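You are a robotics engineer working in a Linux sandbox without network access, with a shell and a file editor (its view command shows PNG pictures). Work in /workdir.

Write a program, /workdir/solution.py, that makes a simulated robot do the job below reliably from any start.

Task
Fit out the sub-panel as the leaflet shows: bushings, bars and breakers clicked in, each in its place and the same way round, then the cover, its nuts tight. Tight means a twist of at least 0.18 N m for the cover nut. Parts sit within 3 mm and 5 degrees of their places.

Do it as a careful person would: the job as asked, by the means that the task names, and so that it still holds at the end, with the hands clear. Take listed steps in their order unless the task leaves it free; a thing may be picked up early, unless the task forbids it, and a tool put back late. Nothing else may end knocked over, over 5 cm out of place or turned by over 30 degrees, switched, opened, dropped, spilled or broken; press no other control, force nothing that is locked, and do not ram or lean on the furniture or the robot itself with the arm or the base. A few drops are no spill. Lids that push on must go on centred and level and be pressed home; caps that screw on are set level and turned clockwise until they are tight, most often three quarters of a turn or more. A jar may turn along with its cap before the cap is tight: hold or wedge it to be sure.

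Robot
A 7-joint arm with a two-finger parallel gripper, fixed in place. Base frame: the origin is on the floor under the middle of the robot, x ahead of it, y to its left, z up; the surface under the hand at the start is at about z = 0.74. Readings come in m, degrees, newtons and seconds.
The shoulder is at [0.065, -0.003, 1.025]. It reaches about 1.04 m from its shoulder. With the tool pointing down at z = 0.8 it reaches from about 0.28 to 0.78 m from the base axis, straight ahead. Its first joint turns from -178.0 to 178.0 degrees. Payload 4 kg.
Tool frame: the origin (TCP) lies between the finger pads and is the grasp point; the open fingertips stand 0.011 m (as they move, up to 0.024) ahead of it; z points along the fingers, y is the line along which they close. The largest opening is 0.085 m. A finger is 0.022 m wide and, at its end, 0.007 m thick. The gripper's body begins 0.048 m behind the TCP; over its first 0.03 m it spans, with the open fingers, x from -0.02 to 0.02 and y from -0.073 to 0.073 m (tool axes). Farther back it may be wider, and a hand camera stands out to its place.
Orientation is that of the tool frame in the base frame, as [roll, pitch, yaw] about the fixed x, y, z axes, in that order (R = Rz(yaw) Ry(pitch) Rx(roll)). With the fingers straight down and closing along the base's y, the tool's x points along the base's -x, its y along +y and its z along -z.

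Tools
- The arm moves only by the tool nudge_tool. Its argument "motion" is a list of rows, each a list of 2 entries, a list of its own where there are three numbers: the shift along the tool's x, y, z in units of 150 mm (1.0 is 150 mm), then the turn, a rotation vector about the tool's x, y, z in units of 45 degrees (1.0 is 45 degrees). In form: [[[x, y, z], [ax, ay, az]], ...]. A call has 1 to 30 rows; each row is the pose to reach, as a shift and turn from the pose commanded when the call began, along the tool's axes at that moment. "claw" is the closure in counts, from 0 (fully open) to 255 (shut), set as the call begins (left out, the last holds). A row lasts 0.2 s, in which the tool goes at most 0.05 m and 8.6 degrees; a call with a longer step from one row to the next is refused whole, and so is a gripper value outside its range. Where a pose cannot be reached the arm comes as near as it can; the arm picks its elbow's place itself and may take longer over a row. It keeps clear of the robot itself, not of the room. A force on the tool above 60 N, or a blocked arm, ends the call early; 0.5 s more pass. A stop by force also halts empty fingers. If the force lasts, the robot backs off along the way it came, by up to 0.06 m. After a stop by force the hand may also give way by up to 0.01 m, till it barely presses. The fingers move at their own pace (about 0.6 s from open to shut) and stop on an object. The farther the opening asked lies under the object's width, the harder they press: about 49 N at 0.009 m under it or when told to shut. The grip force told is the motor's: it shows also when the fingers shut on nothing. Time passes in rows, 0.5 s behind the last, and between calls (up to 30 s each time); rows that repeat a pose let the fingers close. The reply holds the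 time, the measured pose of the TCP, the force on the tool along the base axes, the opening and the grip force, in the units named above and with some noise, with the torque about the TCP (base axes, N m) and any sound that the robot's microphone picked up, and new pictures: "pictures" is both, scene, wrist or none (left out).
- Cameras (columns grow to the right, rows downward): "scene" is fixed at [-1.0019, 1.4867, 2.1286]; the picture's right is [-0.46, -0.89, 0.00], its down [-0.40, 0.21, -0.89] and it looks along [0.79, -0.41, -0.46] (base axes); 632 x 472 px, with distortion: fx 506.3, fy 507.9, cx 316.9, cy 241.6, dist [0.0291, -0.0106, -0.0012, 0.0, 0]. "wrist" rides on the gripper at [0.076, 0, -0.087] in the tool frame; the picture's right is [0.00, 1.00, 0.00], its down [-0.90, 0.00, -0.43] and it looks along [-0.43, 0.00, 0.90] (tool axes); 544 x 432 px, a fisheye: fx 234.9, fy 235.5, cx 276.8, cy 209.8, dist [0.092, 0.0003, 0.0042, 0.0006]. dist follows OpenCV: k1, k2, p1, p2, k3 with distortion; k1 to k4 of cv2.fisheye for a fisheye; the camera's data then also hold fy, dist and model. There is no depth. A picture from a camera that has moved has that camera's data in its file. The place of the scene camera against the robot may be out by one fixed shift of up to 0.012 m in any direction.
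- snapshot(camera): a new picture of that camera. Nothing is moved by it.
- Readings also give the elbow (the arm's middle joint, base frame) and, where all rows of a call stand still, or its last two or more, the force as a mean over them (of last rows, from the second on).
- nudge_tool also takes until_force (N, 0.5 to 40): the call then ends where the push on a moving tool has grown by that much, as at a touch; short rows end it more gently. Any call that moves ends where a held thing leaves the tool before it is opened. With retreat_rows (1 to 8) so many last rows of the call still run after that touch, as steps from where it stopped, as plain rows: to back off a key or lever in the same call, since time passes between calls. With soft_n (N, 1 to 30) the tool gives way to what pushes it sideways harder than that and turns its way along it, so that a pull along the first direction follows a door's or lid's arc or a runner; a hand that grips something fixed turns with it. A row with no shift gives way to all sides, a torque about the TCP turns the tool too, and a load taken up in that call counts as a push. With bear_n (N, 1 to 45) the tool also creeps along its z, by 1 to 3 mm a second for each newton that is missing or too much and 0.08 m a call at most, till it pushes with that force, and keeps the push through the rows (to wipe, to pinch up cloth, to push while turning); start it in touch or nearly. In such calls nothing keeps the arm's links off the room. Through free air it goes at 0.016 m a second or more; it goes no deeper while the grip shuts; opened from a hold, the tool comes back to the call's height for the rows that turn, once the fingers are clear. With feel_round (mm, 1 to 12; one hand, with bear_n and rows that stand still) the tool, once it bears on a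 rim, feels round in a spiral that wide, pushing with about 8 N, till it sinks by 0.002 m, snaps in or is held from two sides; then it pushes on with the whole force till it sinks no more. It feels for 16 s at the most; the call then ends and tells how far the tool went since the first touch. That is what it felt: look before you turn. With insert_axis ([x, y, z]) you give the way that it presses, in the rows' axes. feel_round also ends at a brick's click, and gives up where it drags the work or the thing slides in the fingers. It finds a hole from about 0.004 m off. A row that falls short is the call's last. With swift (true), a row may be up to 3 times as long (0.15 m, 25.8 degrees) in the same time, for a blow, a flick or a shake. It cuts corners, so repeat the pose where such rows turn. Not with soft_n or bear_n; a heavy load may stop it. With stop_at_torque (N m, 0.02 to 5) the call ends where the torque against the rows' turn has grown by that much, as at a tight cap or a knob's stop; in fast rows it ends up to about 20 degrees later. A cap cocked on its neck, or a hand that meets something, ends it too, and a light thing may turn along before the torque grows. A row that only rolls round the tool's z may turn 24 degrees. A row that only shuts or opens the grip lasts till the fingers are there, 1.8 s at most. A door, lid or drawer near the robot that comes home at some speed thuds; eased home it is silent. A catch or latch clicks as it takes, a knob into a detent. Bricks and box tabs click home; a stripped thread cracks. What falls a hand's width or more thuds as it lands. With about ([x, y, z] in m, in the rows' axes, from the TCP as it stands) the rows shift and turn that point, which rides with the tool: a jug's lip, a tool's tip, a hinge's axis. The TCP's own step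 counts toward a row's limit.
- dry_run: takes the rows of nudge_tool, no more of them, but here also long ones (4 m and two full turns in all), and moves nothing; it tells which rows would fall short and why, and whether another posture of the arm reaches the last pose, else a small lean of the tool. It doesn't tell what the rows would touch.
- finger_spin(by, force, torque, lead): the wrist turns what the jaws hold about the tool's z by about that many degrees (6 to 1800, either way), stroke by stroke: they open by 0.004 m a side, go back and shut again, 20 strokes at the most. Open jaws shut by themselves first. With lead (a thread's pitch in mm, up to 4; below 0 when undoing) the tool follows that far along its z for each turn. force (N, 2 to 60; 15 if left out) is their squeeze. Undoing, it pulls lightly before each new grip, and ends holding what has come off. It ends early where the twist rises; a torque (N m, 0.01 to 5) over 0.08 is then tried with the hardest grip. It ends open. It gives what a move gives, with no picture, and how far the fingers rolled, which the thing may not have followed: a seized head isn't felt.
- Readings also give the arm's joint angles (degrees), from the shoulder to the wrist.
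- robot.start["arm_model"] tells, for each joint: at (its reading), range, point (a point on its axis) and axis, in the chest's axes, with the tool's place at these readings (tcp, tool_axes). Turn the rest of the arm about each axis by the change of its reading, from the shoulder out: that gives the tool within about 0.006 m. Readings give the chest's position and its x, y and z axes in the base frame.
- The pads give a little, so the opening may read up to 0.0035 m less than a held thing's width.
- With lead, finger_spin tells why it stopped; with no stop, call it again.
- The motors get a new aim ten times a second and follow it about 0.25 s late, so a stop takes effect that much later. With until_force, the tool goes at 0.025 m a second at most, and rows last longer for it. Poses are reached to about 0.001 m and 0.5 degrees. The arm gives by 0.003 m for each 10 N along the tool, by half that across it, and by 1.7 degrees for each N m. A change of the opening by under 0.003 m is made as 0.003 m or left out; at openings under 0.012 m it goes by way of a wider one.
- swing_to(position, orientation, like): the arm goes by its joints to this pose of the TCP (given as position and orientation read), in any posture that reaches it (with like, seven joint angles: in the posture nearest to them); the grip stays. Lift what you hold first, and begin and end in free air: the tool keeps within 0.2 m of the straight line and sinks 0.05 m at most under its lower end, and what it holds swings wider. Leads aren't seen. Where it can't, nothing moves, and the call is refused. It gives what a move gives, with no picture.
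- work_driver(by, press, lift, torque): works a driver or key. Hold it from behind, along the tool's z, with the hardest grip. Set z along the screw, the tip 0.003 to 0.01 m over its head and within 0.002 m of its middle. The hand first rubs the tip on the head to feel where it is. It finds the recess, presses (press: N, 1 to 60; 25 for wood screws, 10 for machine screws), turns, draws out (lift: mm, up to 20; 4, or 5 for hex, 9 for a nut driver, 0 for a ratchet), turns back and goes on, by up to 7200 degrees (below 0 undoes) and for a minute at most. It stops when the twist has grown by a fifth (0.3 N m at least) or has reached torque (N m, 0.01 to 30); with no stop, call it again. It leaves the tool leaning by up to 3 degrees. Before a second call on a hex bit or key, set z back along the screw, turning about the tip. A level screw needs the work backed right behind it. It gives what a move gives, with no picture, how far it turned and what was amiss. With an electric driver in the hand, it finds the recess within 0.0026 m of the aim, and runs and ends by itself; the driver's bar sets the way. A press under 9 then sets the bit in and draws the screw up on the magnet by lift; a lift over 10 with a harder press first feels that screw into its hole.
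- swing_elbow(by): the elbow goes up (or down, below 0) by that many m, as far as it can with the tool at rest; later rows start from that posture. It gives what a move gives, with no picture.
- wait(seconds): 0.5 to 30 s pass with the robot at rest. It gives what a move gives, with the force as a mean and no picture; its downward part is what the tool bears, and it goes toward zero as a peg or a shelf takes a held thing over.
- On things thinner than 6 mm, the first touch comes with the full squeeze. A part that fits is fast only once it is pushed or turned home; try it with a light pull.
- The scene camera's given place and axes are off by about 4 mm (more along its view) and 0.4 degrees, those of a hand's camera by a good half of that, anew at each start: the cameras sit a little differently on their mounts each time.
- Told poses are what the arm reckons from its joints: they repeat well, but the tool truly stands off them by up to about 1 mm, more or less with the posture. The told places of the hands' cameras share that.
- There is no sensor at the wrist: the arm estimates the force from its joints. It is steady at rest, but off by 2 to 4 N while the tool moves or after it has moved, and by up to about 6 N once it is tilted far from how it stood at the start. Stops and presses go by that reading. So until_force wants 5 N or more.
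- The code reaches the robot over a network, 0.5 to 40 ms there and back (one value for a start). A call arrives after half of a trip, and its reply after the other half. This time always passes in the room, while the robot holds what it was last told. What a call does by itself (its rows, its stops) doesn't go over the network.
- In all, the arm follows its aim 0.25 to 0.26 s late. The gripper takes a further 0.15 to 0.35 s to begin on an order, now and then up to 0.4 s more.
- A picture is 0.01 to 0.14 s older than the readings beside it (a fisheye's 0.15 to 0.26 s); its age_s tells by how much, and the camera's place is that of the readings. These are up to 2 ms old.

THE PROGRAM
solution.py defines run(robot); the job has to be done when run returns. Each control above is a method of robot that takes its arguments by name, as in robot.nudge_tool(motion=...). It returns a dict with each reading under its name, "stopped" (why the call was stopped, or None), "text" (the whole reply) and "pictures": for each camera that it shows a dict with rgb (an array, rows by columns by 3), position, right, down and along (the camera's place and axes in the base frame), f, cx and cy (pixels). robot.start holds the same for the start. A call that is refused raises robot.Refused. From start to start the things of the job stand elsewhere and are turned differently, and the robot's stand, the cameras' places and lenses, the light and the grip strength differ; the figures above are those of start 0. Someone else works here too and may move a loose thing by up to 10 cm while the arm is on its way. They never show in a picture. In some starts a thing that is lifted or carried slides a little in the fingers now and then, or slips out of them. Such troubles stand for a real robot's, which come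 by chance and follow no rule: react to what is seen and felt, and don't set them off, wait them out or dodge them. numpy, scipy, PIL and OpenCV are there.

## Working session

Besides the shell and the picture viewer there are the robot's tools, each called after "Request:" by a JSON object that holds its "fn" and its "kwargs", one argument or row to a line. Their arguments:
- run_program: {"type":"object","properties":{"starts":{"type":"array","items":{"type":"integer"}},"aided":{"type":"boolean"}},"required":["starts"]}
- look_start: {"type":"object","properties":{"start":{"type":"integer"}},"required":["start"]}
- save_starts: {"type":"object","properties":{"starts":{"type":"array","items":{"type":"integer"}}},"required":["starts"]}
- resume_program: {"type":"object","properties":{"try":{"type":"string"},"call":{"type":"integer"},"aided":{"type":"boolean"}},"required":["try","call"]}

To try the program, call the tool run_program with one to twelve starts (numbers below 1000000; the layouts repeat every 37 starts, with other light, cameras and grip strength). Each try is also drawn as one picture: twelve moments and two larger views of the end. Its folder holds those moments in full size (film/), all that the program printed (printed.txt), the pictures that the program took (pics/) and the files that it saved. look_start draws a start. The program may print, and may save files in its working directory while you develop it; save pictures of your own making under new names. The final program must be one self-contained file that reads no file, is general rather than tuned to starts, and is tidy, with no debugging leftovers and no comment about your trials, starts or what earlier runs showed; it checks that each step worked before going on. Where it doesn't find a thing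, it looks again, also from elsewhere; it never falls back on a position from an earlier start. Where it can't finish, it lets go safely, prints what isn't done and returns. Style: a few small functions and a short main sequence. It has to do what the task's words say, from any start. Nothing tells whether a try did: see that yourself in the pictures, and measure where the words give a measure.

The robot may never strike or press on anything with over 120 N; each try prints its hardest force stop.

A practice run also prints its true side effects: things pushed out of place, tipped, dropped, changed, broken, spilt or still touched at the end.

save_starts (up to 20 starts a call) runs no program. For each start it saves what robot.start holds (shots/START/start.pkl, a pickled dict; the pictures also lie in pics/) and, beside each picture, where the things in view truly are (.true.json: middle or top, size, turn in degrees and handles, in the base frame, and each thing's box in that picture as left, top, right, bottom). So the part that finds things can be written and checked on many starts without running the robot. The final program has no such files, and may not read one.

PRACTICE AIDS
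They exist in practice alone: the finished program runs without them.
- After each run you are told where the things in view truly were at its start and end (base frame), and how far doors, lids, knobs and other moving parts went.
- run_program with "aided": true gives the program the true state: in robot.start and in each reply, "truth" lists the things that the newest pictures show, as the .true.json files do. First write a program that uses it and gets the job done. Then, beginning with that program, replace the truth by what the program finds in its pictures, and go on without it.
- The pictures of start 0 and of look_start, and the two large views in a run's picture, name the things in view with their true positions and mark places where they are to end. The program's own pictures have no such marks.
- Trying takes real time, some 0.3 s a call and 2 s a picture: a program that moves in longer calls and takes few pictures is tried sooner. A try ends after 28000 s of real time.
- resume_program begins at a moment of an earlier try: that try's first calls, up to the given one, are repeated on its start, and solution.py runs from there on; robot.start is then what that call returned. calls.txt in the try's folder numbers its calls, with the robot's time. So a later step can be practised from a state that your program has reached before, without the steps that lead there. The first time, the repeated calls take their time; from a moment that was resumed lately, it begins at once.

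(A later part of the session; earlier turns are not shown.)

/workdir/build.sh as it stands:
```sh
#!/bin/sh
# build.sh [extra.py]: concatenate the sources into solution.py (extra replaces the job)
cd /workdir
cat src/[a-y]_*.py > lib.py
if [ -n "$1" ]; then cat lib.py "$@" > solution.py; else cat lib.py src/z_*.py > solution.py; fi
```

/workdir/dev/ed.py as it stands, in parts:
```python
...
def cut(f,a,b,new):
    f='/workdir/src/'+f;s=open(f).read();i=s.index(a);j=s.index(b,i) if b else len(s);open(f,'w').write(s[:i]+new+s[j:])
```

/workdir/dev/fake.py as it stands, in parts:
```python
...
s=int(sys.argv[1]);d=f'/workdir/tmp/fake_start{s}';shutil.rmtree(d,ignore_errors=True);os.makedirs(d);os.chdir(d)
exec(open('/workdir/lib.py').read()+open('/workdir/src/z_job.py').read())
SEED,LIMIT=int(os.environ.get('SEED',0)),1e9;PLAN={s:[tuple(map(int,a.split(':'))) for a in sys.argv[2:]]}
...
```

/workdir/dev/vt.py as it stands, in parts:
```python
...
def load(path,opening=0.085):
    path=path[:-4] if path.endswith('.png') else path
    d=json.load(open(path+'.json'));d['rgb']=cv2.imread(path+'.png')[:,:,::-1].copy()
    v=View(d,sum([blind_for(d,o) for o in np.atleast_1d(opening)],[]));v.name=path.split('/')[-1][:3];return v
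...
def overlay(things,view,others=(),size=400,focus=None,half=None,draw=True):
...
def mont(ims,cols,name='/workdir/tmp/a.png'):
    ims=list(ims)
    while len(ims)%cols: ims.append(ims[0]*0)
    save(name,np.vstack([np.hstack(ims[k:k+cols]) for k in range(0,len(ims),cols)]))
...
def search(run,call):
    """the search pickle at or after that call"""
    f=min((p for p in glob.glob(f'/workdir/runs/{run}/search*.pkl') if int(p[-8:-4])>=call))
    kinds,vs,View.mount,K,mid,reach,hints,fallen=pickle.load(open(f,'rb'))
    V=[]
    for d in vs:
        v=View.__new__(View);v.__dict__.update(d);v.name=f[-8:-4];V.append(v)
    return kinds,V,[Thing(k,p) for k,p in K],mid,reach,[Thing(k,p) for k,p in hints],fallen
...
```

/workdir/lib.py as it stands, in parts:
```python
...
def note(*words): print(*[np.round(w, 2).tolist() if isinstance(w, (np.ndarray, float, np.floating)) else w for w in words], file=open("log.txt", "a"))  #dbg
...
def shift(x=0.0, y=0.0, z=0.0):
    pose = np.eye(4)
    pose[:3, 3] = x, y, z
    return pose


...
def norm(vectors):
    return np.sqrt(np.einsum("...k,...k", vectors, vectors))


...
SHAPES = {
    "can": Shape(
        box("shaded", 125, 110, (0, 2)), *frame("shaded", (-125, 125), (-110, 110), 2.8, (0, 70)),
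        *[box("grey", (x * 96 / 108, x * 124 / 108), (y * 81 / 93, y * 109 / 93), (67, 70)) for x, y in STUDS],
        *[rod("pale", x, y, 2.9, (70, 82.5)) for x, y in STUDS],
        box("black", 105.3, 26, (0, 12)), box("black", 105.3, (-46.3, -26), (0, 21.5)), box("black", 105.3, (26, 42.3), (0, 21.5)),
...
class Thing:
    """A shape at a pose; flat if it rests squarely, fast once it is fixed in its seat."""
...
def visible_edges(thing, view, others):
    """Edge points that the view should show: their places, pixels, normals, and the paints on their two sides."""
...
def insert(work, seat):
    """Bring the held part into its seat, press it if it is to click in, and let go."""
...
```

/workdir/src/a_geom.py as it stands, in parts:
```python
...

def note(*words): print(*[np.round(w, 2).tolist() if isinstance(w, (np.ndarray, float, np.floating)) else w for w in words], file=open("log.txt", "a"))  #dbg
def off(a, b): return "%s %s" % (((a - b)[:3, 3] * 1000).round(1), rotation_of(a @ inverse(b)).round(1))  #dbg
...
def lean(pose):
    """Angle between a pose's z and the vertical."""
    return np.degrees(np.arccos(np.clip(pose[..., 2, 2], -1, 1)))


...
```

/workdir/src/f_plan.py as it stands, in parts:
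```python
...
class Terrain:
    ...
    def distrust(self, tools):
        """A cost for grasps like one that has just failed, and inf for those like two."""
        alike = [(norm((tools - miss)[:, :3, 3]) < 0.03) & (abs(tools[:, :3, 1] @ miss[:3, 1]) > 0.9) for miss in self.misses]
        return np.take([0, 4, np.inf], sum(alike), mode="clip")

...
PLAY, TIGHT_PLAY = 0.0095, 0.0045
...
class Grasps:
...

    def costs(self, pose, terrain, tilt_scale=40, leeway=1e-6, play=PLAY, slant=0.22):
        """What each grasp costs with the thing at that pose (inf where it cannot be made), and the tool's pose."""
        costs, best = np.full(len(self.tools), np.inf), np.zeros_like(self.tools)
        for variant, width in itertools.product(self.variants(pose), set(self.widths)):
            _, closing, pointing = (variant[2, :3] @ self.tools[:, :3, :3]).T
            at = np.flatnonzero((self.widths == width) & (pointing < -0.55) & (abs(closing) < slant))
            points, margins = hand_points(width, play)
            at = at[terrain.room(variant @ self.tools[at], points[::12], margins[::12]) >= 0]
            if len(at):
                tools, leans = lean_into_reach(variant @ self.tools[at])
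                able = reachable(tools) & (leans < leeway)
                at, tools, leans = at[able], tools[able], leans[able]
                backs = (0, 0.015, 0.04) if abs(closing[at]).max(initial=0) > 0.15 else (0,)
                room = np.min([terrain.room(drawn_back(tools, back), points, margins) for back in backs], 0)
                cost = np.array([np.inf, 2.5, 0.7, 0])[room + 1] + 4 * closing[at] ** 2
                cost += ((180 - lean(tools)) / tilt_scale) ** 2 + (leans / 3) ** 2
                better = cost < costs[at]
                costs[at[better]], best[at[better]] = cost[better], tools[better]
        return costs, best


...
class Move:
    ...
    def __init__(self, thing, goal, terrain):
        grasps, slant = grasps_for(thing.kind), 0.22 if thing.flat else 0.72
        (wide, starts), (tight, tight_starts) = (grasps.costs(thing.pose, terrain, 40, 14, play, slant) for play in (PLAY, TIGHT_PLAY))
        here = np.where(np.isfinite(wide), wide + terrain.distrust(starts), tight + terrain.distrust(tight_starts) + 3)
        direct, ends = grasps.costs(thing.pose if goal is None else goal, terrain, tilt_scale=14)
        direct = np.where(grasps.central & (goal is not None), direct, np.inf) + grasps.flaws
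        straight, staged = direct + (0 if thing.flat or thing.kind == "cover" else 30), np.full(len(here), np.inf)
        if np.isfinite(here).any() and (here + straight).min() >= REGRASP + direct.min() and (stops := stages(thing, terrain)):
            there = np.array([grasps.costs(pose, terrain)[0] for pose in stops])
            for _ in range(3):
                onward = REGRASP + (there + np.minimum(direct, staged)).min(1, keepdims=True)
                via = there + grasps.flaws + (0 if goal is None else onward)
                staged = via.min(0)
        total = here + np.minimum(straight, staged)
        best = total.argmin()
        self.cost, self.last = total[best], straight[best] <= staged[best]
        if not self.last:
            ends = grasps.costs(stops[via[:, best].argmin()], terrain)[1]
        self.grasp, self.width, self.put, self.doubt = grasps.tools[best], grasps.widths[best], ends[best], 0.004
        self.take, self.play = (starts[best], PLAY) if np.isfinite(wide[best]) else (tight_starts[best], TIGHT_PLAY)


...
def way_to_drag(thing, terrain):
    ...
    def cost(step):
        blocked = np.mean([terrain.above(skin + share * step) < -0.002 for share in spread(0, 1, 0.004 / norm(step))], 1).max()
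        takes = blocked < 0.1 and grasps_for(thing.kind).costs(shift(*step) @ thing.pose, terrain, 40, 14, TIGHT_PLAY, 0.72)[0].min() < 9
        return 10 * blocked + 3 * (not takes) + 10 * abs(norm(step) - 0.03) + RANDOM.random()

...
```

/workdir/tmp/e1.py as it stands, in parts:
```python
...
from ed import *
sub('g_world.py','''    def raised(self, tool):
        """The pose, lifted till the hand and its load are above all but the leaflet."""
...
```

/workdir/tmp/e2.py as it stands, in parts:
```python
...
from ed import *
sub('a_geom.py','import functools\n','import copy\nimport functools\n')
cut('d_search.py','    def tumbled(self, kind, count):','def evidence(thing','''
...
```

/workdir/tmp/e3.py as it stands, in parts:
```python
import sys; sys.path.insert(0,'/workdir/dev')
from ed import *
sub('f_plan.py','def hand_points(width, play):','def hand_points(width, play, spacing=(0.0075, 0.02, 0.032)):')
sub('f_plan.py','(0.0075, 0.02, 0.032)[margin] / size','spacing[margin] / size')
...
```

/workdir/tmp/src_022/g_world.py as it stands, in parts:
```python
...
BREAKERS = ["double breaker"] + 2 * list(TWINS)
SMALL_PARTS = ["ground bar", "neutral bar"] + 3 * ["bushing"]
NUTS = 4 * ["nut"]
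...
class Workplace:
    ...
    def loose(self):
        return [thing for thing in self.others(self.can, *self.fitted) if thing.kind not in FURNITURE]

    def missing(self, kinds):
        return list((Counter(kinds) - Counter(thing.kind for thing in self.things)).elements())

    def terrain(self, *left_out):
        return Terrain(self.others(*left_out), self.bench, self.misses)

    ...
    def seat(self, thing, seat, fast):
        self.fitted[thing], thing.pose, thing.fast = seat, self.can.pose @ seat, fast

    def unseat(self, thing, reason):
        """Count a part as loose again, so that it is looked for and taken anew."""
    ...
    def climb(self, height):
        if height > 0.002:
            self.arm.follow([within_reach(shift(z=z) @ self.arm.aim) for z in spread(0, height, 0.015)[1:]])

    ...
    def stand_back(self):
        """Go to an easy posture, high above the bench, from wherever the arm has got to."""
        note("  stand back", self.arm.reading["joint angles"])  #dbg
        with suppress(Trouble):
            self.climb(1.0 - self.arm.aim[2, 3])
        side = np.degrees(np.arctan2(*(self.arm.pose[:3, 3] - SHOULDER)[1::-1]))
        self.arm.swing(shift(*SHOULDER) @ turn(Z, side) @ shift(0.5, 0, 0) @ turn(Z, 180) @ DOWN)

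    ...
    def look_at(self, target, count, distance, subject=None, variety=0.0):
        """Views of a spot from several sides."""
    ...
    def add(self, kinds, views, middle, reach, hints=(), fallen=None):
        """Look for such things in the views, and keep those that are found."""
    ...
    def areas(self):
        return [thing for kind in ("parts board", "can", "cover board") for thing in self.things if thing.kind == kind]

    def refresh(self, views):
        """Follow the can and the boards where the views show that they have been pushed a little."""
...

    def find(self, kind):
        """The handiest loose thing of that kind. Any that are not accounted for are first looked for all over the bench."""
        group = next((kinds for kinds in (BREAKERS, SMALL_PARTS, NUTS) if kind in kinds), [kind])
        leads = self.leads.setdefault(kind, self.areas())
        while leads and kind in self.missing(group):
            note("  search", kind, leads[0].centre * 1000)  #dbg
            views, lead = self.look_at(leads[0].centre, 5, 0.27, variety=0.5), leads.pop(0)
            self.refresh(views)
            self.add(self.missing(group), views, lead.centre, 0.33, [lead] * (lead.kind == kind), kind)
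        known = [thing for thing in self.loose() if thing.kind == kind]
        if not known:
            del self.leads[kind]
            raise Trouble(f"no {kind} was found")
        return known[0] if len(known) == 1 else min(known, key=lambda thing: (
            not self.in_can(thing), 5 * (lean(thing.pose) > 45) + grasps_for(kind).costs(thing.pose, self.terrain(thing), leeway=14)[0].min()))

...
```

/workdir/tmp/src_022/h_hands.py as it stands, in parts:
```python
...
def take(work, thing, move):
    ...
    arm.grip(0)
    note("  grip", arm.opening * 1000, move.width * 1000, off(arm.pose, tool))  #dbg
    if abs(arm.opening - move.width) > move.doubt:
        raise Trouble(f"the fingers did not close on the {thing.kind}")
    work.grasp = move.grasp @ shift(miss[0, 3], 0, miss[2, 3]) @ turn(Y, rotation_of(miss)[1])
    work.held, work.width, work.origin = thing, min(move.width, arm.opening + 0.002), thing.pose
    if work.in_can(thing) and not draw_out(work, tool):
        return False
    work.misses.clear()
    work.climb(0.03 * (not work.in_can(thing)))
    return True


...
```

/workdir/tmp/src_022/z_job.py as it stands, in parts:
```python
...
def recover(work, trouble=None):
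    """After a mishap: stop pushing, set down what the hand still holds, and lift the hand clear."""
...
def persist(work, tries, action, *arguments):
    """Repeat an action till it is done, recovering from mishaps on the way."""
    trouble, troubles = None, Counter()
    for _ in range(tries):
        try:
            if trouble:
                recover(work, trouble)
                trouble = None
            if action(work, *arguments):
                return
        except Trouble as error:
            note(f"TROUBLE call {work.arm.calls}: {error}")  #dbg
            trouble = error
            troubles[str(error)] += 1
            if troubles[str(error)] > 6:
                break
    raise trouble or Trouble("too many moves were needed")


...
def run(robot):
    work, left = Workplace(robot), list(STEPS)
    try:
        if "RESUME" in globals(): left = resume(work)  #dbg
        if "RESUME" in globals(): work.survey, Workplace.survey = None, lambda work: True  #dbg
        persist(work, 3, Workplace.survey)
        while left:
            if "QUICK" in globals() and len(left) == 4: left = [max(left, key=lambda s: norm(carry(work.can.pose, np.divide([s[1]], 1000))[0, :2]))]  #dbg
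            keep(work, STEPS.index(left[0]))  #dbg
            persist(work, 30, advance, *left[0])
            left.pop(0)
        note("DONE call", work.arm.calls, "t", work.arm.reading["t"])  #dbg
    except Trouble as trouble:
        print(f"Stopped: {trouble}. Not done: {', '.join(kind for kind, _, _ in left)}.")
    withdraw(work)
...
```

```bash
cd /workdir; cat dev/t5.py; tail -3 tmp/t5_0.txt tmp/t5_1.txt; ls -la tmp/t5_*; ps -o etime,cmd -p 11533; cat dev/harness.py dev/plan1.py dev/hbuild.sh dev/brief.sh
```

```text
from vt import *
C=[c for c in pickle.load(open('/workdir/tmp/cases.pkl','rb')) if c[1]];out={};last=[]
lib.note=lambda *a: last.append(a)
if ':' in sys.argv[1]: C=[(*map(int,a.split(':')),0) for a in sys.argv[1:]]
else: C=C[int(sys.argv[1])::2]
for s,c,_ in C:
    kinds,V,K,mid,reach,hints,kind=search(f'022_start{s}',c);t0=time.time();r=[]
    for k in range(2):
        F=discover([kind],V,K,mid,reach,hints,kind);r.append((F[0].pose if F else None,last[-1][2:],time.time()-t0));K=K+F
        if not F: break
    out[s,c]=(kind,r)
    if ':' in sys.argv[1]: print(s,c,kind,[(x[1][0].round(),x[1][2].round(2),round(x[2])) for x in r])
    else: pickle.dump(out,open(f'/workdir/tmp/t5_{sys.argv[1]}.pkl','wb'))
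-rw-r--r-- 1 agent agent 3159 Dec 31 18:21 tmp/t5_0.pkl
-rw-r--r-- 1 agent agent    0 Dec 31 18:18 tmp/t5_0.txt
-rw-r--r-- 1 agent agent 3318 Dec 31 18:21 tmp/t5_1.pkl
-rw-r--r-- 1 agent agent    0 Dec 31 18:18 tmp/t5_1.txt
    ELAPSED CMD

# ---- dev only: let parts go on purpose to exercise the recovery
import os, re, time, traceback
START = int(re.findall(r"start(\d+)", os.getcwd())[-1]) if "start" in os.getcwd() else int(time.time())
RNG = np.random.default_rng(START + SEED)
H = dict(mode=None, work=None, left=0)
real_send = Arm.send
def send(self, poses, free=True, **options):
    work = H["work"]
    if work and work.held and H["mode"] and H["left"] and free and "bear_n" not in options and work.held.flat is not None and not H.get("busy"):
        centres = np.array([carry(inverse(work.can.pose) @ p @ inverse(work.grasp), work.held.shape.centre[None])[0] for p in poses])
        mode, value = H["mode"]; at = None
        from_can = (abs(carry(inverse(work.can.pose) @ work.origin, work.held.shape.centre[None])[0, :2]) < (0.125, 0.11)).all()
        inside = (abs(centres[:, :2]) < np.array([0.125, 0.11]) - value * 0.07 + 0.015).all(1)
        if from_can: pass
        elif mode == "can" and inside.any(): at = int(inside.argmax())
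        elif mode in ("sink", "can") and "until_force" in options and (abs(centres[:, :2]) < (0.125, 0.11)).all(): at = int(value * 0.6 * len(poses))
        elif mode == "any":
            run = H["run"] + np.cumsum([gap(a, b)[0] for a, b in itertools.pairwise([self.aim] + list(poses))]); H["run"] = run[-1]
            if run[-1] > value * 0.25 + 0.02: at = int((run > value * 0.25 + 0.02).argmax())
        if at is not None:
            H["mode"], H["left"] = None, H["left"] - 1
            at = max(at - 1, 0)
            if at: real_send(self, poses[:at], free, **options)
            rest = between(self.aim, poses[at]) + list(poses[at + 1:at + 2])
            real_send(self, rest, free, claw=int(np.clip(255 * (1 - (work.width + 0.012) / OPEN), 0, 255)))
            self.stay(3); self.grip(0)
            note("DROP", mode, work.held.kind, "call", self.calls, (centres[at] * 1000).round(), self.sounds[-20:])
            arm_drop(work.held.kind)
            raise Trouble(f"forced drop {self.calls}")
    return real_send(self, poses, free, **options)
Arm.send = send
def arm_drop(kind):
    H["mode"], H["run"] = (RNG.choice(["can", "sink", "any"], p=(.55, .15, .3)), RNG.random()), 0
def run(robot):
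    work = H["work"] = Workplace(robot)
    t0 = time.time()
    persist(work, 3, Workplace.survey)
    for step, drops in PLAN[START]:
        if time.time() - t0 > LIMIT: break
        keep(work, step); H["left"] = drops; arm_drop(STEPS[step][0])
        try:
            persist(work, 14, advance, *STEPS[step])
            note("OK", step, "real", round(time.time() - t0), "cpu", round(time.process_time()))
        except Exception as error:
            note("FAILED", step, repr(error), "" if isinstance(error, Trouble) else traceback.format_exc())
            H["left"] = 0
            with suppress(Exception): recover(work, error)
    withdraw(work)
SEED, LIMIT = 0, 4800
A = [(12, 2), (13, 2), (14, 1), (15, 1), (16, 1)]
B = [(0, 2), (1, 1), (2, 2), (3, 2), (4, 2), (5, 1), (6, 1)]
C = [(0, 0), (1, 0), (3, 0), (5, 2), (6, 1), (7, 1), (8, 2), (9, 1), (10, 1), (11, 1)]
PLAN = {9: A, 10: A, 11: A, 12: A, 13: B, 15: B, 16: B, 17: B, 18: C, 19: C, 21: C, 24: C}
#!/bin/sh
cd /workdir; ./build.sh; cat $1 dev/harness.py >> solution.py
sed -i 's/troubles\[str(error)\] > 6/troubles[str(error)] > (1 if "was found" in str(error) else 3)/' solution.py
#!/bin/sh
# brief.sh log: the gist of a log
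grep -a "^OK\|^FAILED\|^DROP\|^TROUBLE\|^ pinch\|^ drag\|^ park\|Error\|^  File\|^DONE" "$@" | grep -av "forced drop" | cut -c1-${W:-130}tail: option used in invalid context -- 3
```

```bash
cd /workdir; cat > tmp/e.py <<'EOF'
import sys; sys.path.insert(0,'/workdir/dev')
from ed import *
cut('g_world.py','    def find(self, kind):','        known = [thing for thing in self.loose() if thing.kind == kind]','''    def search(self, kind):
        """Follow the leads till all things of that kind are accounted for."""
        group = next((kinds for kinds in (BREAKERS, SMALL_PARTS, NUTS) if kind in kinds), [kind])
        leads = self.leads.setdefault(kind, self.areas())
        while leads and kind in self.missing(group):
            note("  search", kind, leads[0].centre * 1000)  #dbg
            views, lead = self.look_at(leads[0].centre, 5, 0.27, variety=0.5), leads.pop(0)
            self.refresh(views)
            self.add(self.missing(group), views, lead.centre, 0.33, [lead] * (lead.kind == kind), kind)

    def find(self, kind):
        """The handiest loose thing of that kind. Whatever has been lost is looked for first."""
        for wanted in [*self.leads, kind]:
            self.search(wanted)
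''')
EOF
cat dev/ed.py
```

```text
def sub(f,a,b,n=1):
    f='/workdir/src/'+f;s=open(f).read();assert s.count(a)>=1,(f,a);open(f,'w').write(s.replace(a,b) if n==0 else s.replace(a,b,n))
def cut(f,a,b,new):
    f='/workdir/src/'+f;s=open(f).read();i=s.index(a);j=s.index(b,i) if b else len(s);open(f,'w').write(s[:i]+new+s[j:])
```

```bash
cd /workdir; cat >> tmp/e.py <<'EOF'
sub('f_plan.py','''    def costs(self, pose, terrain, tilt_scale=40, leeway=1e-6, play=PLAY, slant=0.22):''','''    def costs(self, pose, terrain, leeway=1e-6, play=PLAY, slant=0.22, seating=False):''')
sub('f_plan.py','''                cost += ((180 - lean(tools)) / tilt_scale) ** 2 + (leans / 3) ** 2
''','''                cost += ((180 - lean(tools)) / (14 if seating else 40)) ** 2 + (leans / 3) ** 2
                cost += 0 if seating else terrain.distrust(tools)
''')
sub('f_plan.py','''(grasps.costs(thing.pose, terrain, 40, 14, play, slant) for play in (PLAY, TIGHT_PLAY))
        here = np.where(np.isfinite(wide), wide + terrain.distrust(starts), tight + terrain.distrust(tight_starts) + 3)
        direct, ends = grasps.costs(thing.pose if goal is None else goal, terrain, tilt_scale=14)''','''(grasps.costs(thing.pose, terrain, 14, play, slant) for play in (PLAY, TIGHT_PLAY))
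        here = np.where(np.isfinite(wide), wide, tight + 3)
        direct, ends = grasps.costs(thing.pose if goal is None else goal, terrain, seating=True)''')
sub('f_plan.py','terrain, 40, 14, TIGHT_PLAY, 0.72)','terrain, 14, TIGHT_PLAY, 0.72)')
sub('h_hands.py','''    work.misses.clear()
    work.climb(''','''    work.misses.pop()
    work.climb(''')
sub('g_world.py','''        self.fitted[thing], thing.pose, thing.fast = seat, self.can.pose @ seat, fast
''','''        self.fitted[thing], thing.pose, thing.fast = seat, self.can.pose @ seat, fast
        self.misses.clear()
''')
sub('z_job.py','''        except Trouble as error:
            note(f"TROUBLE call {work.arm.calls}: {error}")  #dbg
''','''        except MISHAPS as error:
            note(f"TROUBLE call {work.arm.calls}: {error}", "" if isinstance(error, Trouble) else __import__("traceback").format_exc())  #dbg
''')
sub('z_job.py','''        with suppress(Trouble):
            recover(work)''','''        with suppress(*MISHAPS):
            recover(work)''')
sub('z_job.py','except Trouble as trouble:','except MISHAPS as trouble:')
sub('z_job.py','persist(work, 30, advance','persist(work, 50, advance')
sub('a_geom.py','''def note(''','''MISHAPS = Trouble, ValueError, IndexError, cv2.error


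def note(''')
EOF
python3 tmp/e.py && grep -n "tilt_scale\|terrain, 40" src/*.py dev/*.py; ./build.sh; cat dev/fake.py | head -60; cat dev/p3.py dev/par.sh
```

```text
dev/q1.py:6:    direct=np.where(g.central,g.costs(goal,T,tilt_scale=14)[0],np.inf)
# crude kinematic stand-in for the robot, to smoke-test control flow offline: fake.py layout step:drops ...
import sys,os,pickle,json,time,shutil
s=int(sys.argv[1]);d=f'/workdir/tmp/fake_start{s}';shutil.rmtree(d,ignore_errors=True);os.makedirs(d);os.chdir(d)
exec(open('/workdir/lib.py').read()+open('/workdir/src/z_job.py').read())
SEED,LIMIT=int(os.environ.get('SEED',0)),1e9;PLAN={s:[tuple(map(int,a.split(':'))) for a in sys.argv[2:]]}
exec(open('/workdir/dev/harness.py').read())
TRUE=[Thing(k,p) for k,p,_ in pickle.load(open(f'/workdir/tmp/flat{s}.pkl','rb'))[1]]
CAM=dict(f=234.9,fy=235.5,cx=276.8,cy=209.8,dist=[0.092,0.0003,0.0042,0.0006])
rng=np.random.default_rng(SEED)
def render(tool,things):
    c=tool@CAMERA;p=dict(CAM,position=c[:3,3],right=c[:3,0],down=c[:3,1],along=c[:3,2],rgb=np.zeros((432,544,3),np.uint8))
    m,View.mount=View.mount,np.eye(4);v=View(p);rays=v.rays(lattice(np.arange(432.),np.arange(544.))[:,::-1]);View.mount=m
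    depth,paint=np.full(len(rays),np.inf),np.full(len(rays),0);shade=np.zeros(len(rays))
    for t in things:
        to=t.centre-c[:3,3];near=np.flatnonzero(to@to-np.maximum(rays@to,0)**2<t.shape.radius**2)
        if len(near):
            dd,so,fa=t.cast(c[:3,3],rays[near]);n=dd<depth[near];depth[near[n]]=dd[n];paint[near[n]]=t.shape.paint[so[n]];shade[near[n]]=np.array([-.2,0,.2])[fa[n]]+.08*(so[n]%3-1)
    f=PAINT_MEAN[paint];l=np.exp(f[:,0]+shade);o=np.c_[l-.07,f[:,1]*l,f[:,2]*l]
    p['rgb']=cv2.GaussianBlur(np.clip(o@np.linalg.inv(TO_OPPONENT)*140+rng.normal(0,2,(len(o),3)),0,255).astype(np.uint8).reshape(432,544,3),(0,0),.7);return p
def settle_thing(t,others):
    T=Terrain(others);S=t.shape;P=S.skin(max(.003,S.radius/25))-S.centre;R=Rotation.from_matrix(t.pose[:3,:3]);xy=t.centre[:2]
    def h(R,xy):
        Q=R.apply(P);Q[:,:2]+=xy;return (T.heights.take(T.cells(Q))-Q[:,2]).max()
    z=h(R,xy);bad=0
    if t.centre[2]-z>.01 and t.kind!='cover': R=Rotation.from_rotvec(rng.normal(0,.7,3))*R;z=h(R,xy)
    for i in range(3000):
        R2=Rotation.from_rotvec(rng.normal(0,.035 if bad<150 else .01,3))*R;xy2=xy+rng.normal(0,.001,2);z2=h(R2,xy2)
        if z2<z-2e-5-.1*norm(xy2-xy): R,xy,z,bad=R2,xy2,z2,0
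        else: bad+=1
        if bad>300: break
    t.pose=shift(*xy,z)@turn(R.as_rotvec(degrees=True))@shift(*-S.centre);note('   TRUE',t.kind,t.centre*1000,lean(t.pose))
class Robot:
    class Refused(Exception): pass
    def __init__(s): s.tool=shift(.2775,.3963,.9924)@DOWN@turn(Z,180)@turn(Z,180);s.w=.085;s.held=None;s.t=0;s.start=s.read()
    def read(s,**k):
        s.t+=1;j=joints_for(s.tool[None])[0]
        if s.held: s.held.pose=s.tool@s.rel
        return dict(t=s.t,position=s.tool[:3,3].copy(),orientation=Rotation.from_matrix(s.tool[:3,:3]).as_euler('xyz',degrees=True),force=[0,0,0],torque=[0,0,0],width=s.w,stopped=None,elbow=SHOULDER+Z*.4,**{'joint angles':j},**k)
    def swing_to(s,position,orientation,like): s.tool=shift(*position);s.tool[:3,:3]=Rotation.from_euler('xyz',orientation,degrees=True).as_matrix();return s.read()
    def nudge_tool(s,motion,claw=None,pictures=None,bear_n=None,**k):
        M=np.array(motion);P=[np.eye(4)]+[shift(*m[0]*.15)@turn(m[1]*45) for m in M]
        if len(M)>30 or any(d>.0501 or a>8.61 for d,a in itertools.starmap(gap,itertools.pairwise(P))): raise s.Refused('rows')
        if claw is not None:
            w=.085*(1-claw/255)
            if w>s.w and s.held:
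                t,s.held=s.held,None
                if not getattr(t,'seated',0): settle_thing(t,[o for o in TRUE if o is not t])
            if w<s.w and not s.held:
                for t in TRUE:
                    if t.kind.split()[-1] in HOLDS:
                        q=carry(inverse(s.tool)@t.pose,t.shape.skin(.002));q=q[(abs(q[:,0])<.011)&(q[:,2]<tip_depth(min(s.w,.08)))&(q[:,2]>-.03)&(abs(q[:,1])<s.w/2+.007)]
                        if len(q) and abs(q[:,1]).max()<s.w/2+.001 and np.ptp(q[:,1])>w: s.held,s.rel,s.w=t,shift(y=-(q[:,1].max()+q[:,1].min())/2)@inverse(s.tool)@t.pose,np.ptp(q[:,1])-.001;t.seated=0;break
            if not s.held: s.w=w
        if k.get('until_force')==15:
            t=min(TRUE[1:],key=lambda t:norm(t.centre-s.tool[:3,3]-.024*s.tool[:3,2]));t.pose=shift(*(s.tool@P[-1]-s.tool)[:3,3],)@t.pose;settle_thing(t,[o for o in TRUE if o is not t])
        s.tool=s.tool@P[-1];r=s.read()
        if bear_n and s.held and bear_n>3:
            seat=min((TRUE[0].pose@shift(*np.divide(p,1000)) for k,p,_ in STEPS if k==s.held.kind),key=lambda p:gap(p,s.held.pose)[0])
            if norm((seat-s.held.pose)[:2,3])<.002: s.tool=shift(z=(seat-s.held.pose)[2,3])@s.tool;s.held.seated=1;r=s.read(heard='snap')
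        if pictures: r['pictures']={'wrist':render(s.tool,TRUE)}
from vt import *
def flat(s):
    View.mount,L=pickle.load(open(f'/workdir/tmp/flat{s}.pkl','rb'));K=[Thing(k,p) for k,p,_ in L]
    for t in K: t.flat=True
    return K
m=lambda x,y,z:shift(x/1000,y/1000,z/1000)
STEPS=[('bushing',m(x,SOCKET_Y,12)) for x in SOCKET_X]+[('ground bar',m(48,68,30)),('neutral bar',m(-48,68,30)),('double breaker',m(SLOT_X[:2].mean(),0,12))]+[(k+' breaker',m(x,0,12)) for k,x in zip(['lighting','arc fault','outlet','lighting','outlet','arc fault'],SLOT_X[2:])]+[('cover',m(0,0,70))]+[('nut',m(x,y,72)) for x,y in STUDS]
def bench_of(s,K):
    return footprints(K)
if __name__=='__main__':
  for s in map(int,sys.argv[1:]):
    K=flat(s);can=K[0];done=[];out=[];t0=time.time();B=bench_of(s,K)
    for kind,seat in STEPS:
        goal=can.pose@seat;C=[t for t in K if t.kind==kind and t not in done]
        if not C: out.append('NO '+kind);continue
        t=min(C,key=lambda t:(lean(t.pose)>45,norm(t.centre-SHOULDER)));g=grasps_for(kind);o=''
        for k in range(6):
            T=Terrain([x for x in K if x is not t],B);M=Move(t,goal,T);c=M.cost
            if k==0: o+='%s:%.0f'%(kind[:3],c)
            if not np.isfinite(c):
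                o=o.upper()+'(r%.2f here%d goal%d)'%(np.hypot(*(t.centre-SHOULDER)[:2]),np.isfinite(g.costs(t.pose,T,leeway=14)[0]).sum(),np.isfinite(g.costs(goal,T)[0][g.central]).sum())
                for n in sorted([x for x in K if x is not t and x not in done and x.kind.split()[-1] in HOLDS and norm(x.centre-t.centre)<.12],key=lambda x:norm(x.centre-t.centre)):
                    M=Move(n,None,Terrain([x for x in K if x is not n],B))
                    if np.isfinite(M.cost): n.pose=M.put@inverse(M.grasp);o+='PARK '+n.kind[:3];break
                else: break
                continue
            t.pose=M.put@inverse(M.grasp)
            if c>4: o+='[w%.0f %.0f>%.0f%s]'%(M.width*1000,180-lean(M.take),180-lean(M.put),' TIGHT'*(M.play<.005))
            if M.last: break
        t.pose=goal;done.append(t)
        if c>8 or '(' in o or 'TIGHT' in o or k>1 or 'cov' in o: out.append(o)
    print(s,'%.0fs'%(time.time()-t0),' '.join(out),flush=True)
#!/bin/sh
# par.sh script starts...: run on two cores
export OMP_NUM_THREADS=1 OPENBLAS_NUM_THREADS=1
s=$1; shift; A=""; B=""; k=0
for x in "$@"; do if [ $((k%2)) = 0 ]; then A="$A $x"; else B="$B $x"; fi; k=$((k+1)); done
python3 $s $A > tmp/o1 2>&1 & python3 $s $B > tmp/o2 2>&1; wait; sort -n -s tmp/o1 tmp/o2
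```

```bash
cd /workdir; OMP_NUM_THREADS=1 timeout 560 python3 dev/fake.py 9 5:1 0:1 2>&1 | tail -5; W=110 dev/brief.sh tmp/fake_start9/log.txt
```

```text
DROP any double breaker call 15 [-87.0, -269.0, 127.0] 
OK 5 real 87 cpu 59
DROP any bushing call 88 [-185.0, -516.0, 36.0] snap
OK 0 real 176 cpu 116
```

```bash
cd /workdir; cat > dev/t6.py <<'EOF'
import pickle,numpy as np
R={}
for k in (0,1): R.update(pickle.load(open(f'/workdir/tmp/t5_{k}.pkl','rb')))
print(len(R))
for (s,c),(kind,r) in sorted(R.items()):
    bad=r[0][0] is None or (len(r)>1 and r[1][0] is not None)
    if bad: print(s,c,kind,[('F' if x[0] is not None else '-',x[1][0].round().tolist(),x[1][2].round(2).tolist()) for x in r])
print('secs',np.mean([r[0][2] for _,r in R.values()]))
print('first share',np.sort([r[0][1][2][0] for _,r in R.values() if r[0][0] is not None]).round(2)[:12])
print('second share',np.sort([r[1][1][2][0]+.3*r[1][1][2][2] for _,r in R.values() if len(r)>1]).round(2)[-12:])
EOF
python3 dev/t6.py; cat tmp/t5_?.txt
```

```text
29
9 216 nut [('F', [416.0, 349.0, 818.0], [0.71, 0.32, 0.09, 1.0]), ('F', [280.0, 483.0, 750.0], [0.43, 0.05, 0.37, 1.0])]
9 399 nut [('F', [309.0, 462.0, 824.0], [0.75, 0.25, 0.26, 1.0]), ('F', [279.0, 485.0, 752.0], [0.42, 0.19, 0.4, 1.0])]
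9 561 nut [('F', [405.0, 561.0, 819.0], [0.63, 0.07, 0.51, 1.0]), ('F', [279.0, 486.0, 754.0], [0.33, 0.08, 0.32, 1.0])]
10 224 nut [('F', [299.0, 494.0, 825.0], [0.7, 0.23, 0.22, 1.0]), ('F', [160.0, 257.0, 747.0], [0.21, 0.05, 0.77, 1.0])]
10 377 nut [('F', [444.0, 609.0, 824.0], [0.67, 0.18, 0.38, 1.0]), ('F', [507.0, 370.0, 748.0], [0.51, 0.04, -0.09, 1.0])]
11 400 nut [('F', [743.0, 230.0, 747.0], [0.45, 0.29, 0.23, 1.0]), ('F', [592.0, 29.0, 819.0], [0.37, 0.18, 0.22, 1.0])]
11 651 nut [('-', [555.0, 62.0, 825.0], [0.25, 0.16, 0.06, 1.0])]
12 231 nut [('F', [519.0, 259.0, 824.0], [0.76, 0.25, 0.36, 1.0]), ('F', [551.0, 292.0, 747.0], [0.38, 0.09, 0.19, 1.0])]
12 406 nut [('F', [704.0, 261.0, 825.0], [0.8, 0.24, 0.42, 1.0]), ('F', [550.0, 292.0, 748.0], [0.38, 0.18, 0.25, 1.0])]
12 442 nut [('F', [512.0, 449.0, 754.0], [0.59, 0.53, 0.31, 1.0]), ('F', [550.0, 292.0, 748.0], [0.38, 0.19, 0.29, 1.0])]
12 601 nut [('F', [541.0, 332.0, 759.0], [0.6, 0.35, 0.38, 1.0]), ('F', [550.0, 292.0, 748.0], [0.43, 0.18, 0.3, 1.0])]
secs 17.523821131936437
first share [0.31 0.31 0.34 0.44 0.45 0.46 0.47 0.49 0.51 0.53 0.56 0.56]
second share [0.31 0.36 0.43 0.43 0.44 0.44 0.46 0.47 0.48 0.52 0.54 0.54]
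```

```bash
cd /workdir; cat dev/vt.py; cat dev/s1.py dev/s2.py
```

```text
import sys,json,glob,time,pickle
sys.path.insert(0,'/workdir');sys.path.insert(0,'/workdir/dev')
from lib import *
import lib
def blind_for(d,opening=0.085):
    T=shift(*d['position']);T[:3,:3]=np.transpose([d['right'],d['down'],d['along']])
    C=shift(0.076,0,-0.087);C[:3,:3]=np.transpose([[0,1,0],unit(np.array([-0.903,0,-0.4295])),unit(np.array([-0.4295,0,0.903]))])
    tool=T@inverse(C)
    if hasattr(lib,'hand_blocks'): return [carry(tool,b) for b in hand_blocks(opening)[:-2]]
    B=[]
    for s in (-1,1):
        B+=[lattice((-.012,.012),(s*.041,s*.052),(-.03,.013)),lattice((-.018,.018),(s*.04,s*.076),(-.07,-.024)),lattice((-.02,.02),(s*.01,s*.05),(-.08,-.035))]
    B+=[lattice((-.038,.038),(-.04,.04),(-.09,-.063))]
    return [carry(tool,b) for b in B]
def load(path,opening=0.085):
    path=path[:-4] if path.endswith('.png') else path
    d=json.load(open(path+'.json'));d['rgb']=cv2.imread(path+'.png')[:,:,::-1].copy()
    v=View(d,sum([blind_for(d,o) for o in np.atleast_1d(opening)],[]));v.name=path.split('/')[-1][:3];return v
def views_of(folder): return [load(f) for f in sorted(glob.glob(folder+'/pics/*wrist.png'))]
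def save(n,rgb): cv2.imwrite(n,np.ascontiguousarray(rgb[:,:,::-1]))
def overlay(things,view,others=(),size=400,focus=None,half=None,draw=True):
    focus=things[0] if focus is None else focus
    c=view.project(focus.centre[None])[0];half=half or min(280,1.15*view.focal[0]*focus.shape.radius/norm(focus.centre-view.eye)+4)
    s=size/(2*half);M=np.array([[s,0,size/2-s*c[0]],[0,s,size/2-s*c[1]]])
    im=cv2.warpAffine(view.rgb,M,(size,size),flags=cv2.INTER_CUBIC)
    for t in things if draw else []:
        p,uv,n,pa=visible_edges(t,view,[o for o in list(things)+list(others) if o is not t])
        for q in uv*s+M[:,2]: cv2.circle(im,(int(q[0]*16),int(q[1]*16)),12,(255,0,255),-1,cv2.LINE_AA,4)
    cv2.putText(im,getattr(view,'name',''),(2,12),0,.4,(255,255,0),1)
    return im
def mont(ims,cols,name='/workdir/tmp/a.png'):
    ims=list(ims)
    while len(ims)%cols: ims.append(ims[0]*0)
    save(name,np.vstack([np.hstack(ims[k:k+cols]) for k in range(0,len(ims),cols)]))
def near(V,t,k):
    L=[v for v in V if v.shows(v.project(carry(t.pose,t.shape.corners))).mean()>(.9 if t.shape.radius<.1 else .45)]
    return sorted(L,key=lambda v:norm(v.eye-t.centre))[:k]
def show(p): 
    return '%s yaw %.2f lean %.2f'%((p[:3,3]*1000).round(2),np.degrees(np.arctan2(p[1,0],p[0,0])),lean(p))
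KIND={'sub-panel can':'can','panel cover':'cover','cable bushing':'bushing','cover nut':'nut'}
def guesses(t):
    k=KIND.get(t['name'],t['name'])
    if k not in SHAPES: return []
    c=np.array([0,0,t['size'][2]/2]);out=[]
    if t['tilt']<3: R=[turn(Z,t['yaw'])]
    elif k in('bushing','nut'): R=[turn(Z,a)@turn(Y,t['tilt']) for a in range(0,360,15)]
    elif k=='cover': R=[turn(Z,t['yaw'])]
    elif 'bar' in k: R=[turn(Z,t['yaw'])@turn(X,s*t['tilt']) for s in(-1,1)]
    else: R=[turn(Z,t['yaw']+a)@turn(Y,s*t['tilt']) for s in(-1,1) for a in (0,90,180,270)]
    return [Thing(k,shift(*t['centre'])@r@shift(*-c)) for r in R]
def from_truth(L,V,n=6):
    T=[]
    for t in sorted(L,key=lambda t:t['tilt']):
        G=guesses(t)
        if not G: continue
        W=near(V,G[0],n)
        sc=[fit(g,W[:3],T,reaches=(3,),slack=(.001,)*3+(3,)*3) for g in G] if len(G)>1 else [0]
        g=G[int(np.argmax(sc))];g.truth=t;T.append(g)
    for g in T:
        g.share=fit(g,near(V,g,n),[o for o in T if o is not g],reaches=(3,2),slack=(.002,)*3+(3,)*3)
    return T
def ortho(v,pose,c,half,n=300):
    g=np.mgrid[:n,:n];s=2*half/n
    P=np.stack([c[0]-half+g[1]*s,c[1]+half-g[0]*s,np.full((n,n),c[2])],-1)/1000
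    uv=v.project(carry(pose,P.reshape(-1,3))).reshape(n,n,2)
    im=cv2.remap(v.rgb,uv.astype(np.float32),None,cv2.INTER_CUBIC);return im,v.shows(uv).mean()
def ring(im,c,half,x,y,r):
    s=len(im)/(2*half);cv2.circle(im,(int((x-c[0]+half)*s*16),int((c[1]+half-y)*s*16)),int(r*s*16),(255,0,255),1,cv2.LINE_AA,4)
def ref(s):
    View.mount,L=pickle.load(open(f'/workdir/tmp/ref{s}.pkl','rb'))
    return views_of(f'/workdir/data/{s}'),[Thing(k,p) for k,p,_ in L]
def det(s):
    View.mount,L=pickle.load(open(f'/workdir/tmp/det{s}.pkl','rb'))
    return [Thing(k,p) for k,p,_ in L]
def drawn(v,K,which=None):
    im=v.rgb.copy()
    for t in K if which is None else which:
        if t.kind not in FURNITURE+['can','cover'] or which is not None:
            for q in visible_edges(t,v,[o for o in K if o is not t])[1]: cv2.circle(im,(int(q[0]*16),int(q[1]*16)),6,(255,0,255),-1,cv2.LINE_AA,4)
            cv2.putText(im,t.kind[:2],v.project(t.centre).astype(int),0,.45,(0,255,255),1)
    return im
def state(run,step):
    w=Workplace.__new__(Workplace);w.held=None
    View.mount,things,w.bench,_=pickle.load(open(f'/workdir/runs/{run}/state{step}.pkl','rb'))
    w.things=[Thing(k,p) for k,p,_ in things];w.can=w.things[0]
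    for t in w.things: t.flat=True
    w.fitted={t:s for t,(_,_,s) in zip(w.things,things) if s is not None}
    return w
def by_call(run):
    """call number -> picture path (picture numbers count calls plus extra pictures)"""
    P=sorted(glob.glob(f'/workdir/runs/{run}/pics/*wrist.png'),key=lambda p:int(p.split('/')[-1].split('_')[0]))
    return P
def crop(v,p,r=.09,size=300):
    c=v.project(np.array([p]))[0];half=min(200,v.focal[0]*r/norm(p-v.eye));s=size/(2*half)
    im=cv2.warpAffine(v.rgb,np.array([[s,0,size/2-s*c[0]],[0,s,size/2-s*c[1]]]),(size,size),flags=cv2.INTER_CUBIC)
    cv2.putText(im,v.name,(2,12),0,.4,(255,255,0),1);return im
def search(run,call):
    """the search pickle at or after that call"""
    f=min((p for p in glob.glob(f'/workdir/runs/{run}/search*.pkl') if int(p[-8:-4])>=call))
    kinds,vs,View.mount,K,mid,reach,hints,fallen=pickle.load(open(f,'rb'))
    V=[]
    for d in vs:
        v=View.__new__(View);v.__dict__.update(d);v.name=f[-8:-4];V.append(v)
    return kinds,V,[Thing(k,p) for k,p in K],mid,reach,[Thing(k,p) for k,p in hints],fallen
def pics_between(run,lo,hi,opening=(0.085,)):
    P=by_call(run);pos=np.array([json.load(open(p[:-4]+'.json'))['position'] for p in P]);num=np.array([int(p.split('/')[-1].split('_')[0]) for p in P]);A=[(0,0)]
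    for f in sorted(glob.glob(f'/workdir/runs/{run}/hold*.pkl')+glob.glob(f'/workdir/runs/{run}/search*.pkl'),key=lambda f:f[-8:]):
        d=pickle.load(open(f,'rb'));e=d[1]['position'] if 'hold' in f else d[1][-1]['told'][:3,3];c=int(f[-8:-4])
        k=np.flatnonzero((norm(pos-e)<2e-4)&(num>A[-1][1]))
        if len(k): A.append((c,num[k[0]]))
    A.append((A[-1][0]+1000,A[-1][1]+1250));a,b=np.array(A).T;out=[]
    for p,n in zip(P,num):
        c=np.interp(n,b,a)
        if lo<=c<=hi: v=load(p,opening);v.name='%d'%round(c);out.append(v)
    return out
# s1.py run:call ... : crops of searches
from vt import *
ims=[];r=float(sys.argv[1])
for a in sys.argv[2:]:
    s,c=a.split(':');kinds,V,K,mid,reach,hints,fallen=search('022_start'+s,int(c));print(a,V[0].name,kinds,fallen,(mid*1000).round(),len(V))
    ims+=[crop(v,mid,r,220) for v in (V*2)[:5]]
mont(ims,5)
# s2.py r n run:call ... : overlays of the hint at searches
from vt import *
ims=[];r=float(sys.argv[1]);n=int(sys.argv[2])
for a in sys.argv[3:]:
    s,c=a.split(':');kinds,V,K,mid,reach,hints,fallen=search('022_start'+s,int(c))
    can=K[0].pose; h=hints[0]; p=inverse(can)@h.pose
    print(a,V[0].name,fallen,'in can',(carry(inverse(can),h.centre[None])[0]*1000).round(),'z axis',p[:3,2].round(2),'r',norm(mid[:2]-SHOULDER[:2]).round(2))
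    for v in V[:n]: v.name=s+':'+v.name;ims.append(crop(v,mid,r,180))
mont(ims,6)
```

```bash
cd /workdir; cat > dev/t7.py <<'EOF'
# t7.py start:call:k ... overlays of t5 finds
from vt import *
R={}
for k in (0,1): R.update(pickle.load(open(f'/workdir/tmp/t5_{k}.pkl','rb')))
ims=[]
for a in sys.argv[1:]:
    s,c,k=map(int,a.split(':'));kinds,V,K,mid,reach,hints,kind=search(f'022_start{s}',c);p,m,_=R[s,c][1][k]
    t=Thing(kind,p if p is not None else shift(*m[0]/1000)@shift(*-SHAPES[kind].centre))
    V=sorted(V,key=lambda v:-len(visible_edges(t,v,K)[0]))
    for v in V[:2]:
        v.name=a;ims+=[overlay([t],v,K,160,half=v.focal[0]*2.6*t.shape.radius/norm(t.centre-v.eye),draw=d) for d in ((0,1) if v is V[0] else (0,))]
mont(ims,6)
EOF
OMP_NUM_THREADS=1 python3 dev/t7.py 9:216:1 9:399:1 10:224:1 10:377:1 11:400:0 11:400:1 11:651:0 12:406:1
```

```text
(no output)
```

View /workdir/tmp/a.png

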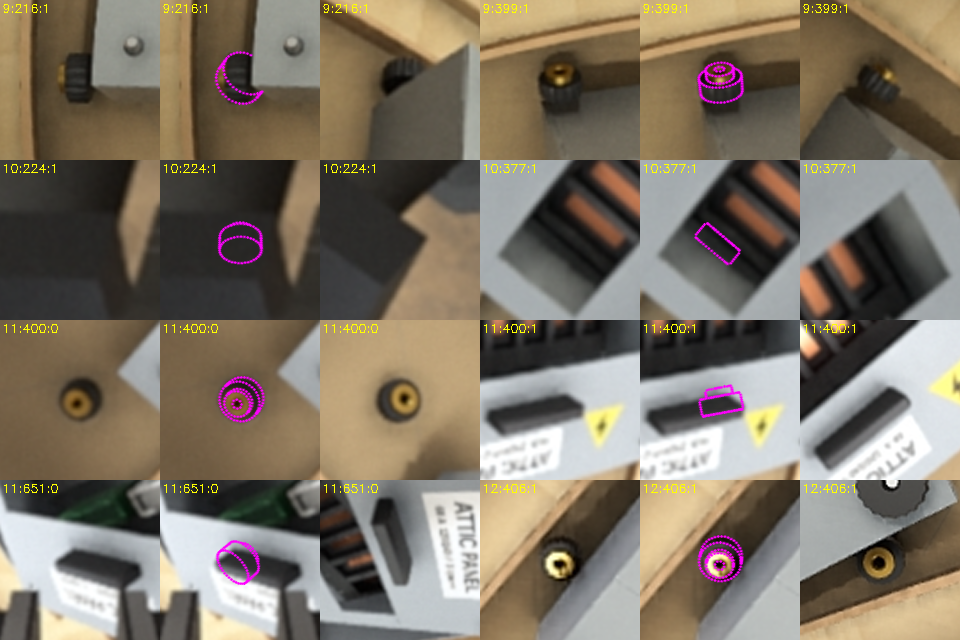

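```bash
cd /workdir; ./build.sh; rm -rf tmp/src_023; cp -r src tmp/src_023; sleep 500; python3 dev/t6.py | grep -v "^\(9\|10\|11\|12\) "
```

```text
71
13 949 neutral bar [('F', [782.0, -181.0, 745.0], [0.62, 0.32, 0.59, 1.0]), ('F', [537.0, -225.0, 767.0], [0.25, 0.04, 0.47, 1.0])]
13 978 neutral bar [('F', [615.0, -269.0, 761.0], [0.59, 0.19, 0.6, 1.0]), ('F', [538.0, -233.0, 772.0], [0.27, 0.09, 0.52, 1.0])]
15 926 neutral bar [('F', [668.0, 208.0, 785.0], [0.62, 0.06, 0.22, 1.0]), ('F', [644.0, 29.0, 767.0], [0.36, 0.1, 0.11, 1.0])]
18 399 arc fault breaker [('-', [979.0, -61.0, 779.0], [0.17, 0.06, -0.28, 1.0])]
18 511 outlet breaker [('F', [666.0, -127.0, 785.0], [0.51, 0.16, 0.48, 1.0]), ('F', [953.0, -436.0, 767.0], [0.34, 0.06, 0.52, 1.0])]
18 834 outlet breaker [('F', [1069.0, -46.0, 749.0], [0.73, 0.08, 0.6, 1.0]), ('F', [730.0, 160.0, 801.0], [0.53, 0.14, 0.09, 1.0])]
19 271 double breaker [('F', [726.0, 61.0, 786.0], [0.42, 0.05, 0.13, 1.0]), ('F', [360.0, -32.0, 772.0], [0.46, 0.04, 0.68, 1.0])]
secs 15.672149550746864
first share [0.31 0.31 0.33 0.34 0.35 0.36 0.38 0.38 0.4  0.4  0.4  0.41]
second share [0.44 0.44 0.46 0.47 0.48 0.5  0.52 0.54 0.54 0.55 0.55 0.66]
```

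```bash
cd /workdir; OMP_NUM_THREADS=1 python3 dev/t7.py 13:978:1 15:926:1 18:399:0 18:511:1 18:834:0 18:834:1 19:271:0 19:271:1
```

```text
(no output)
```

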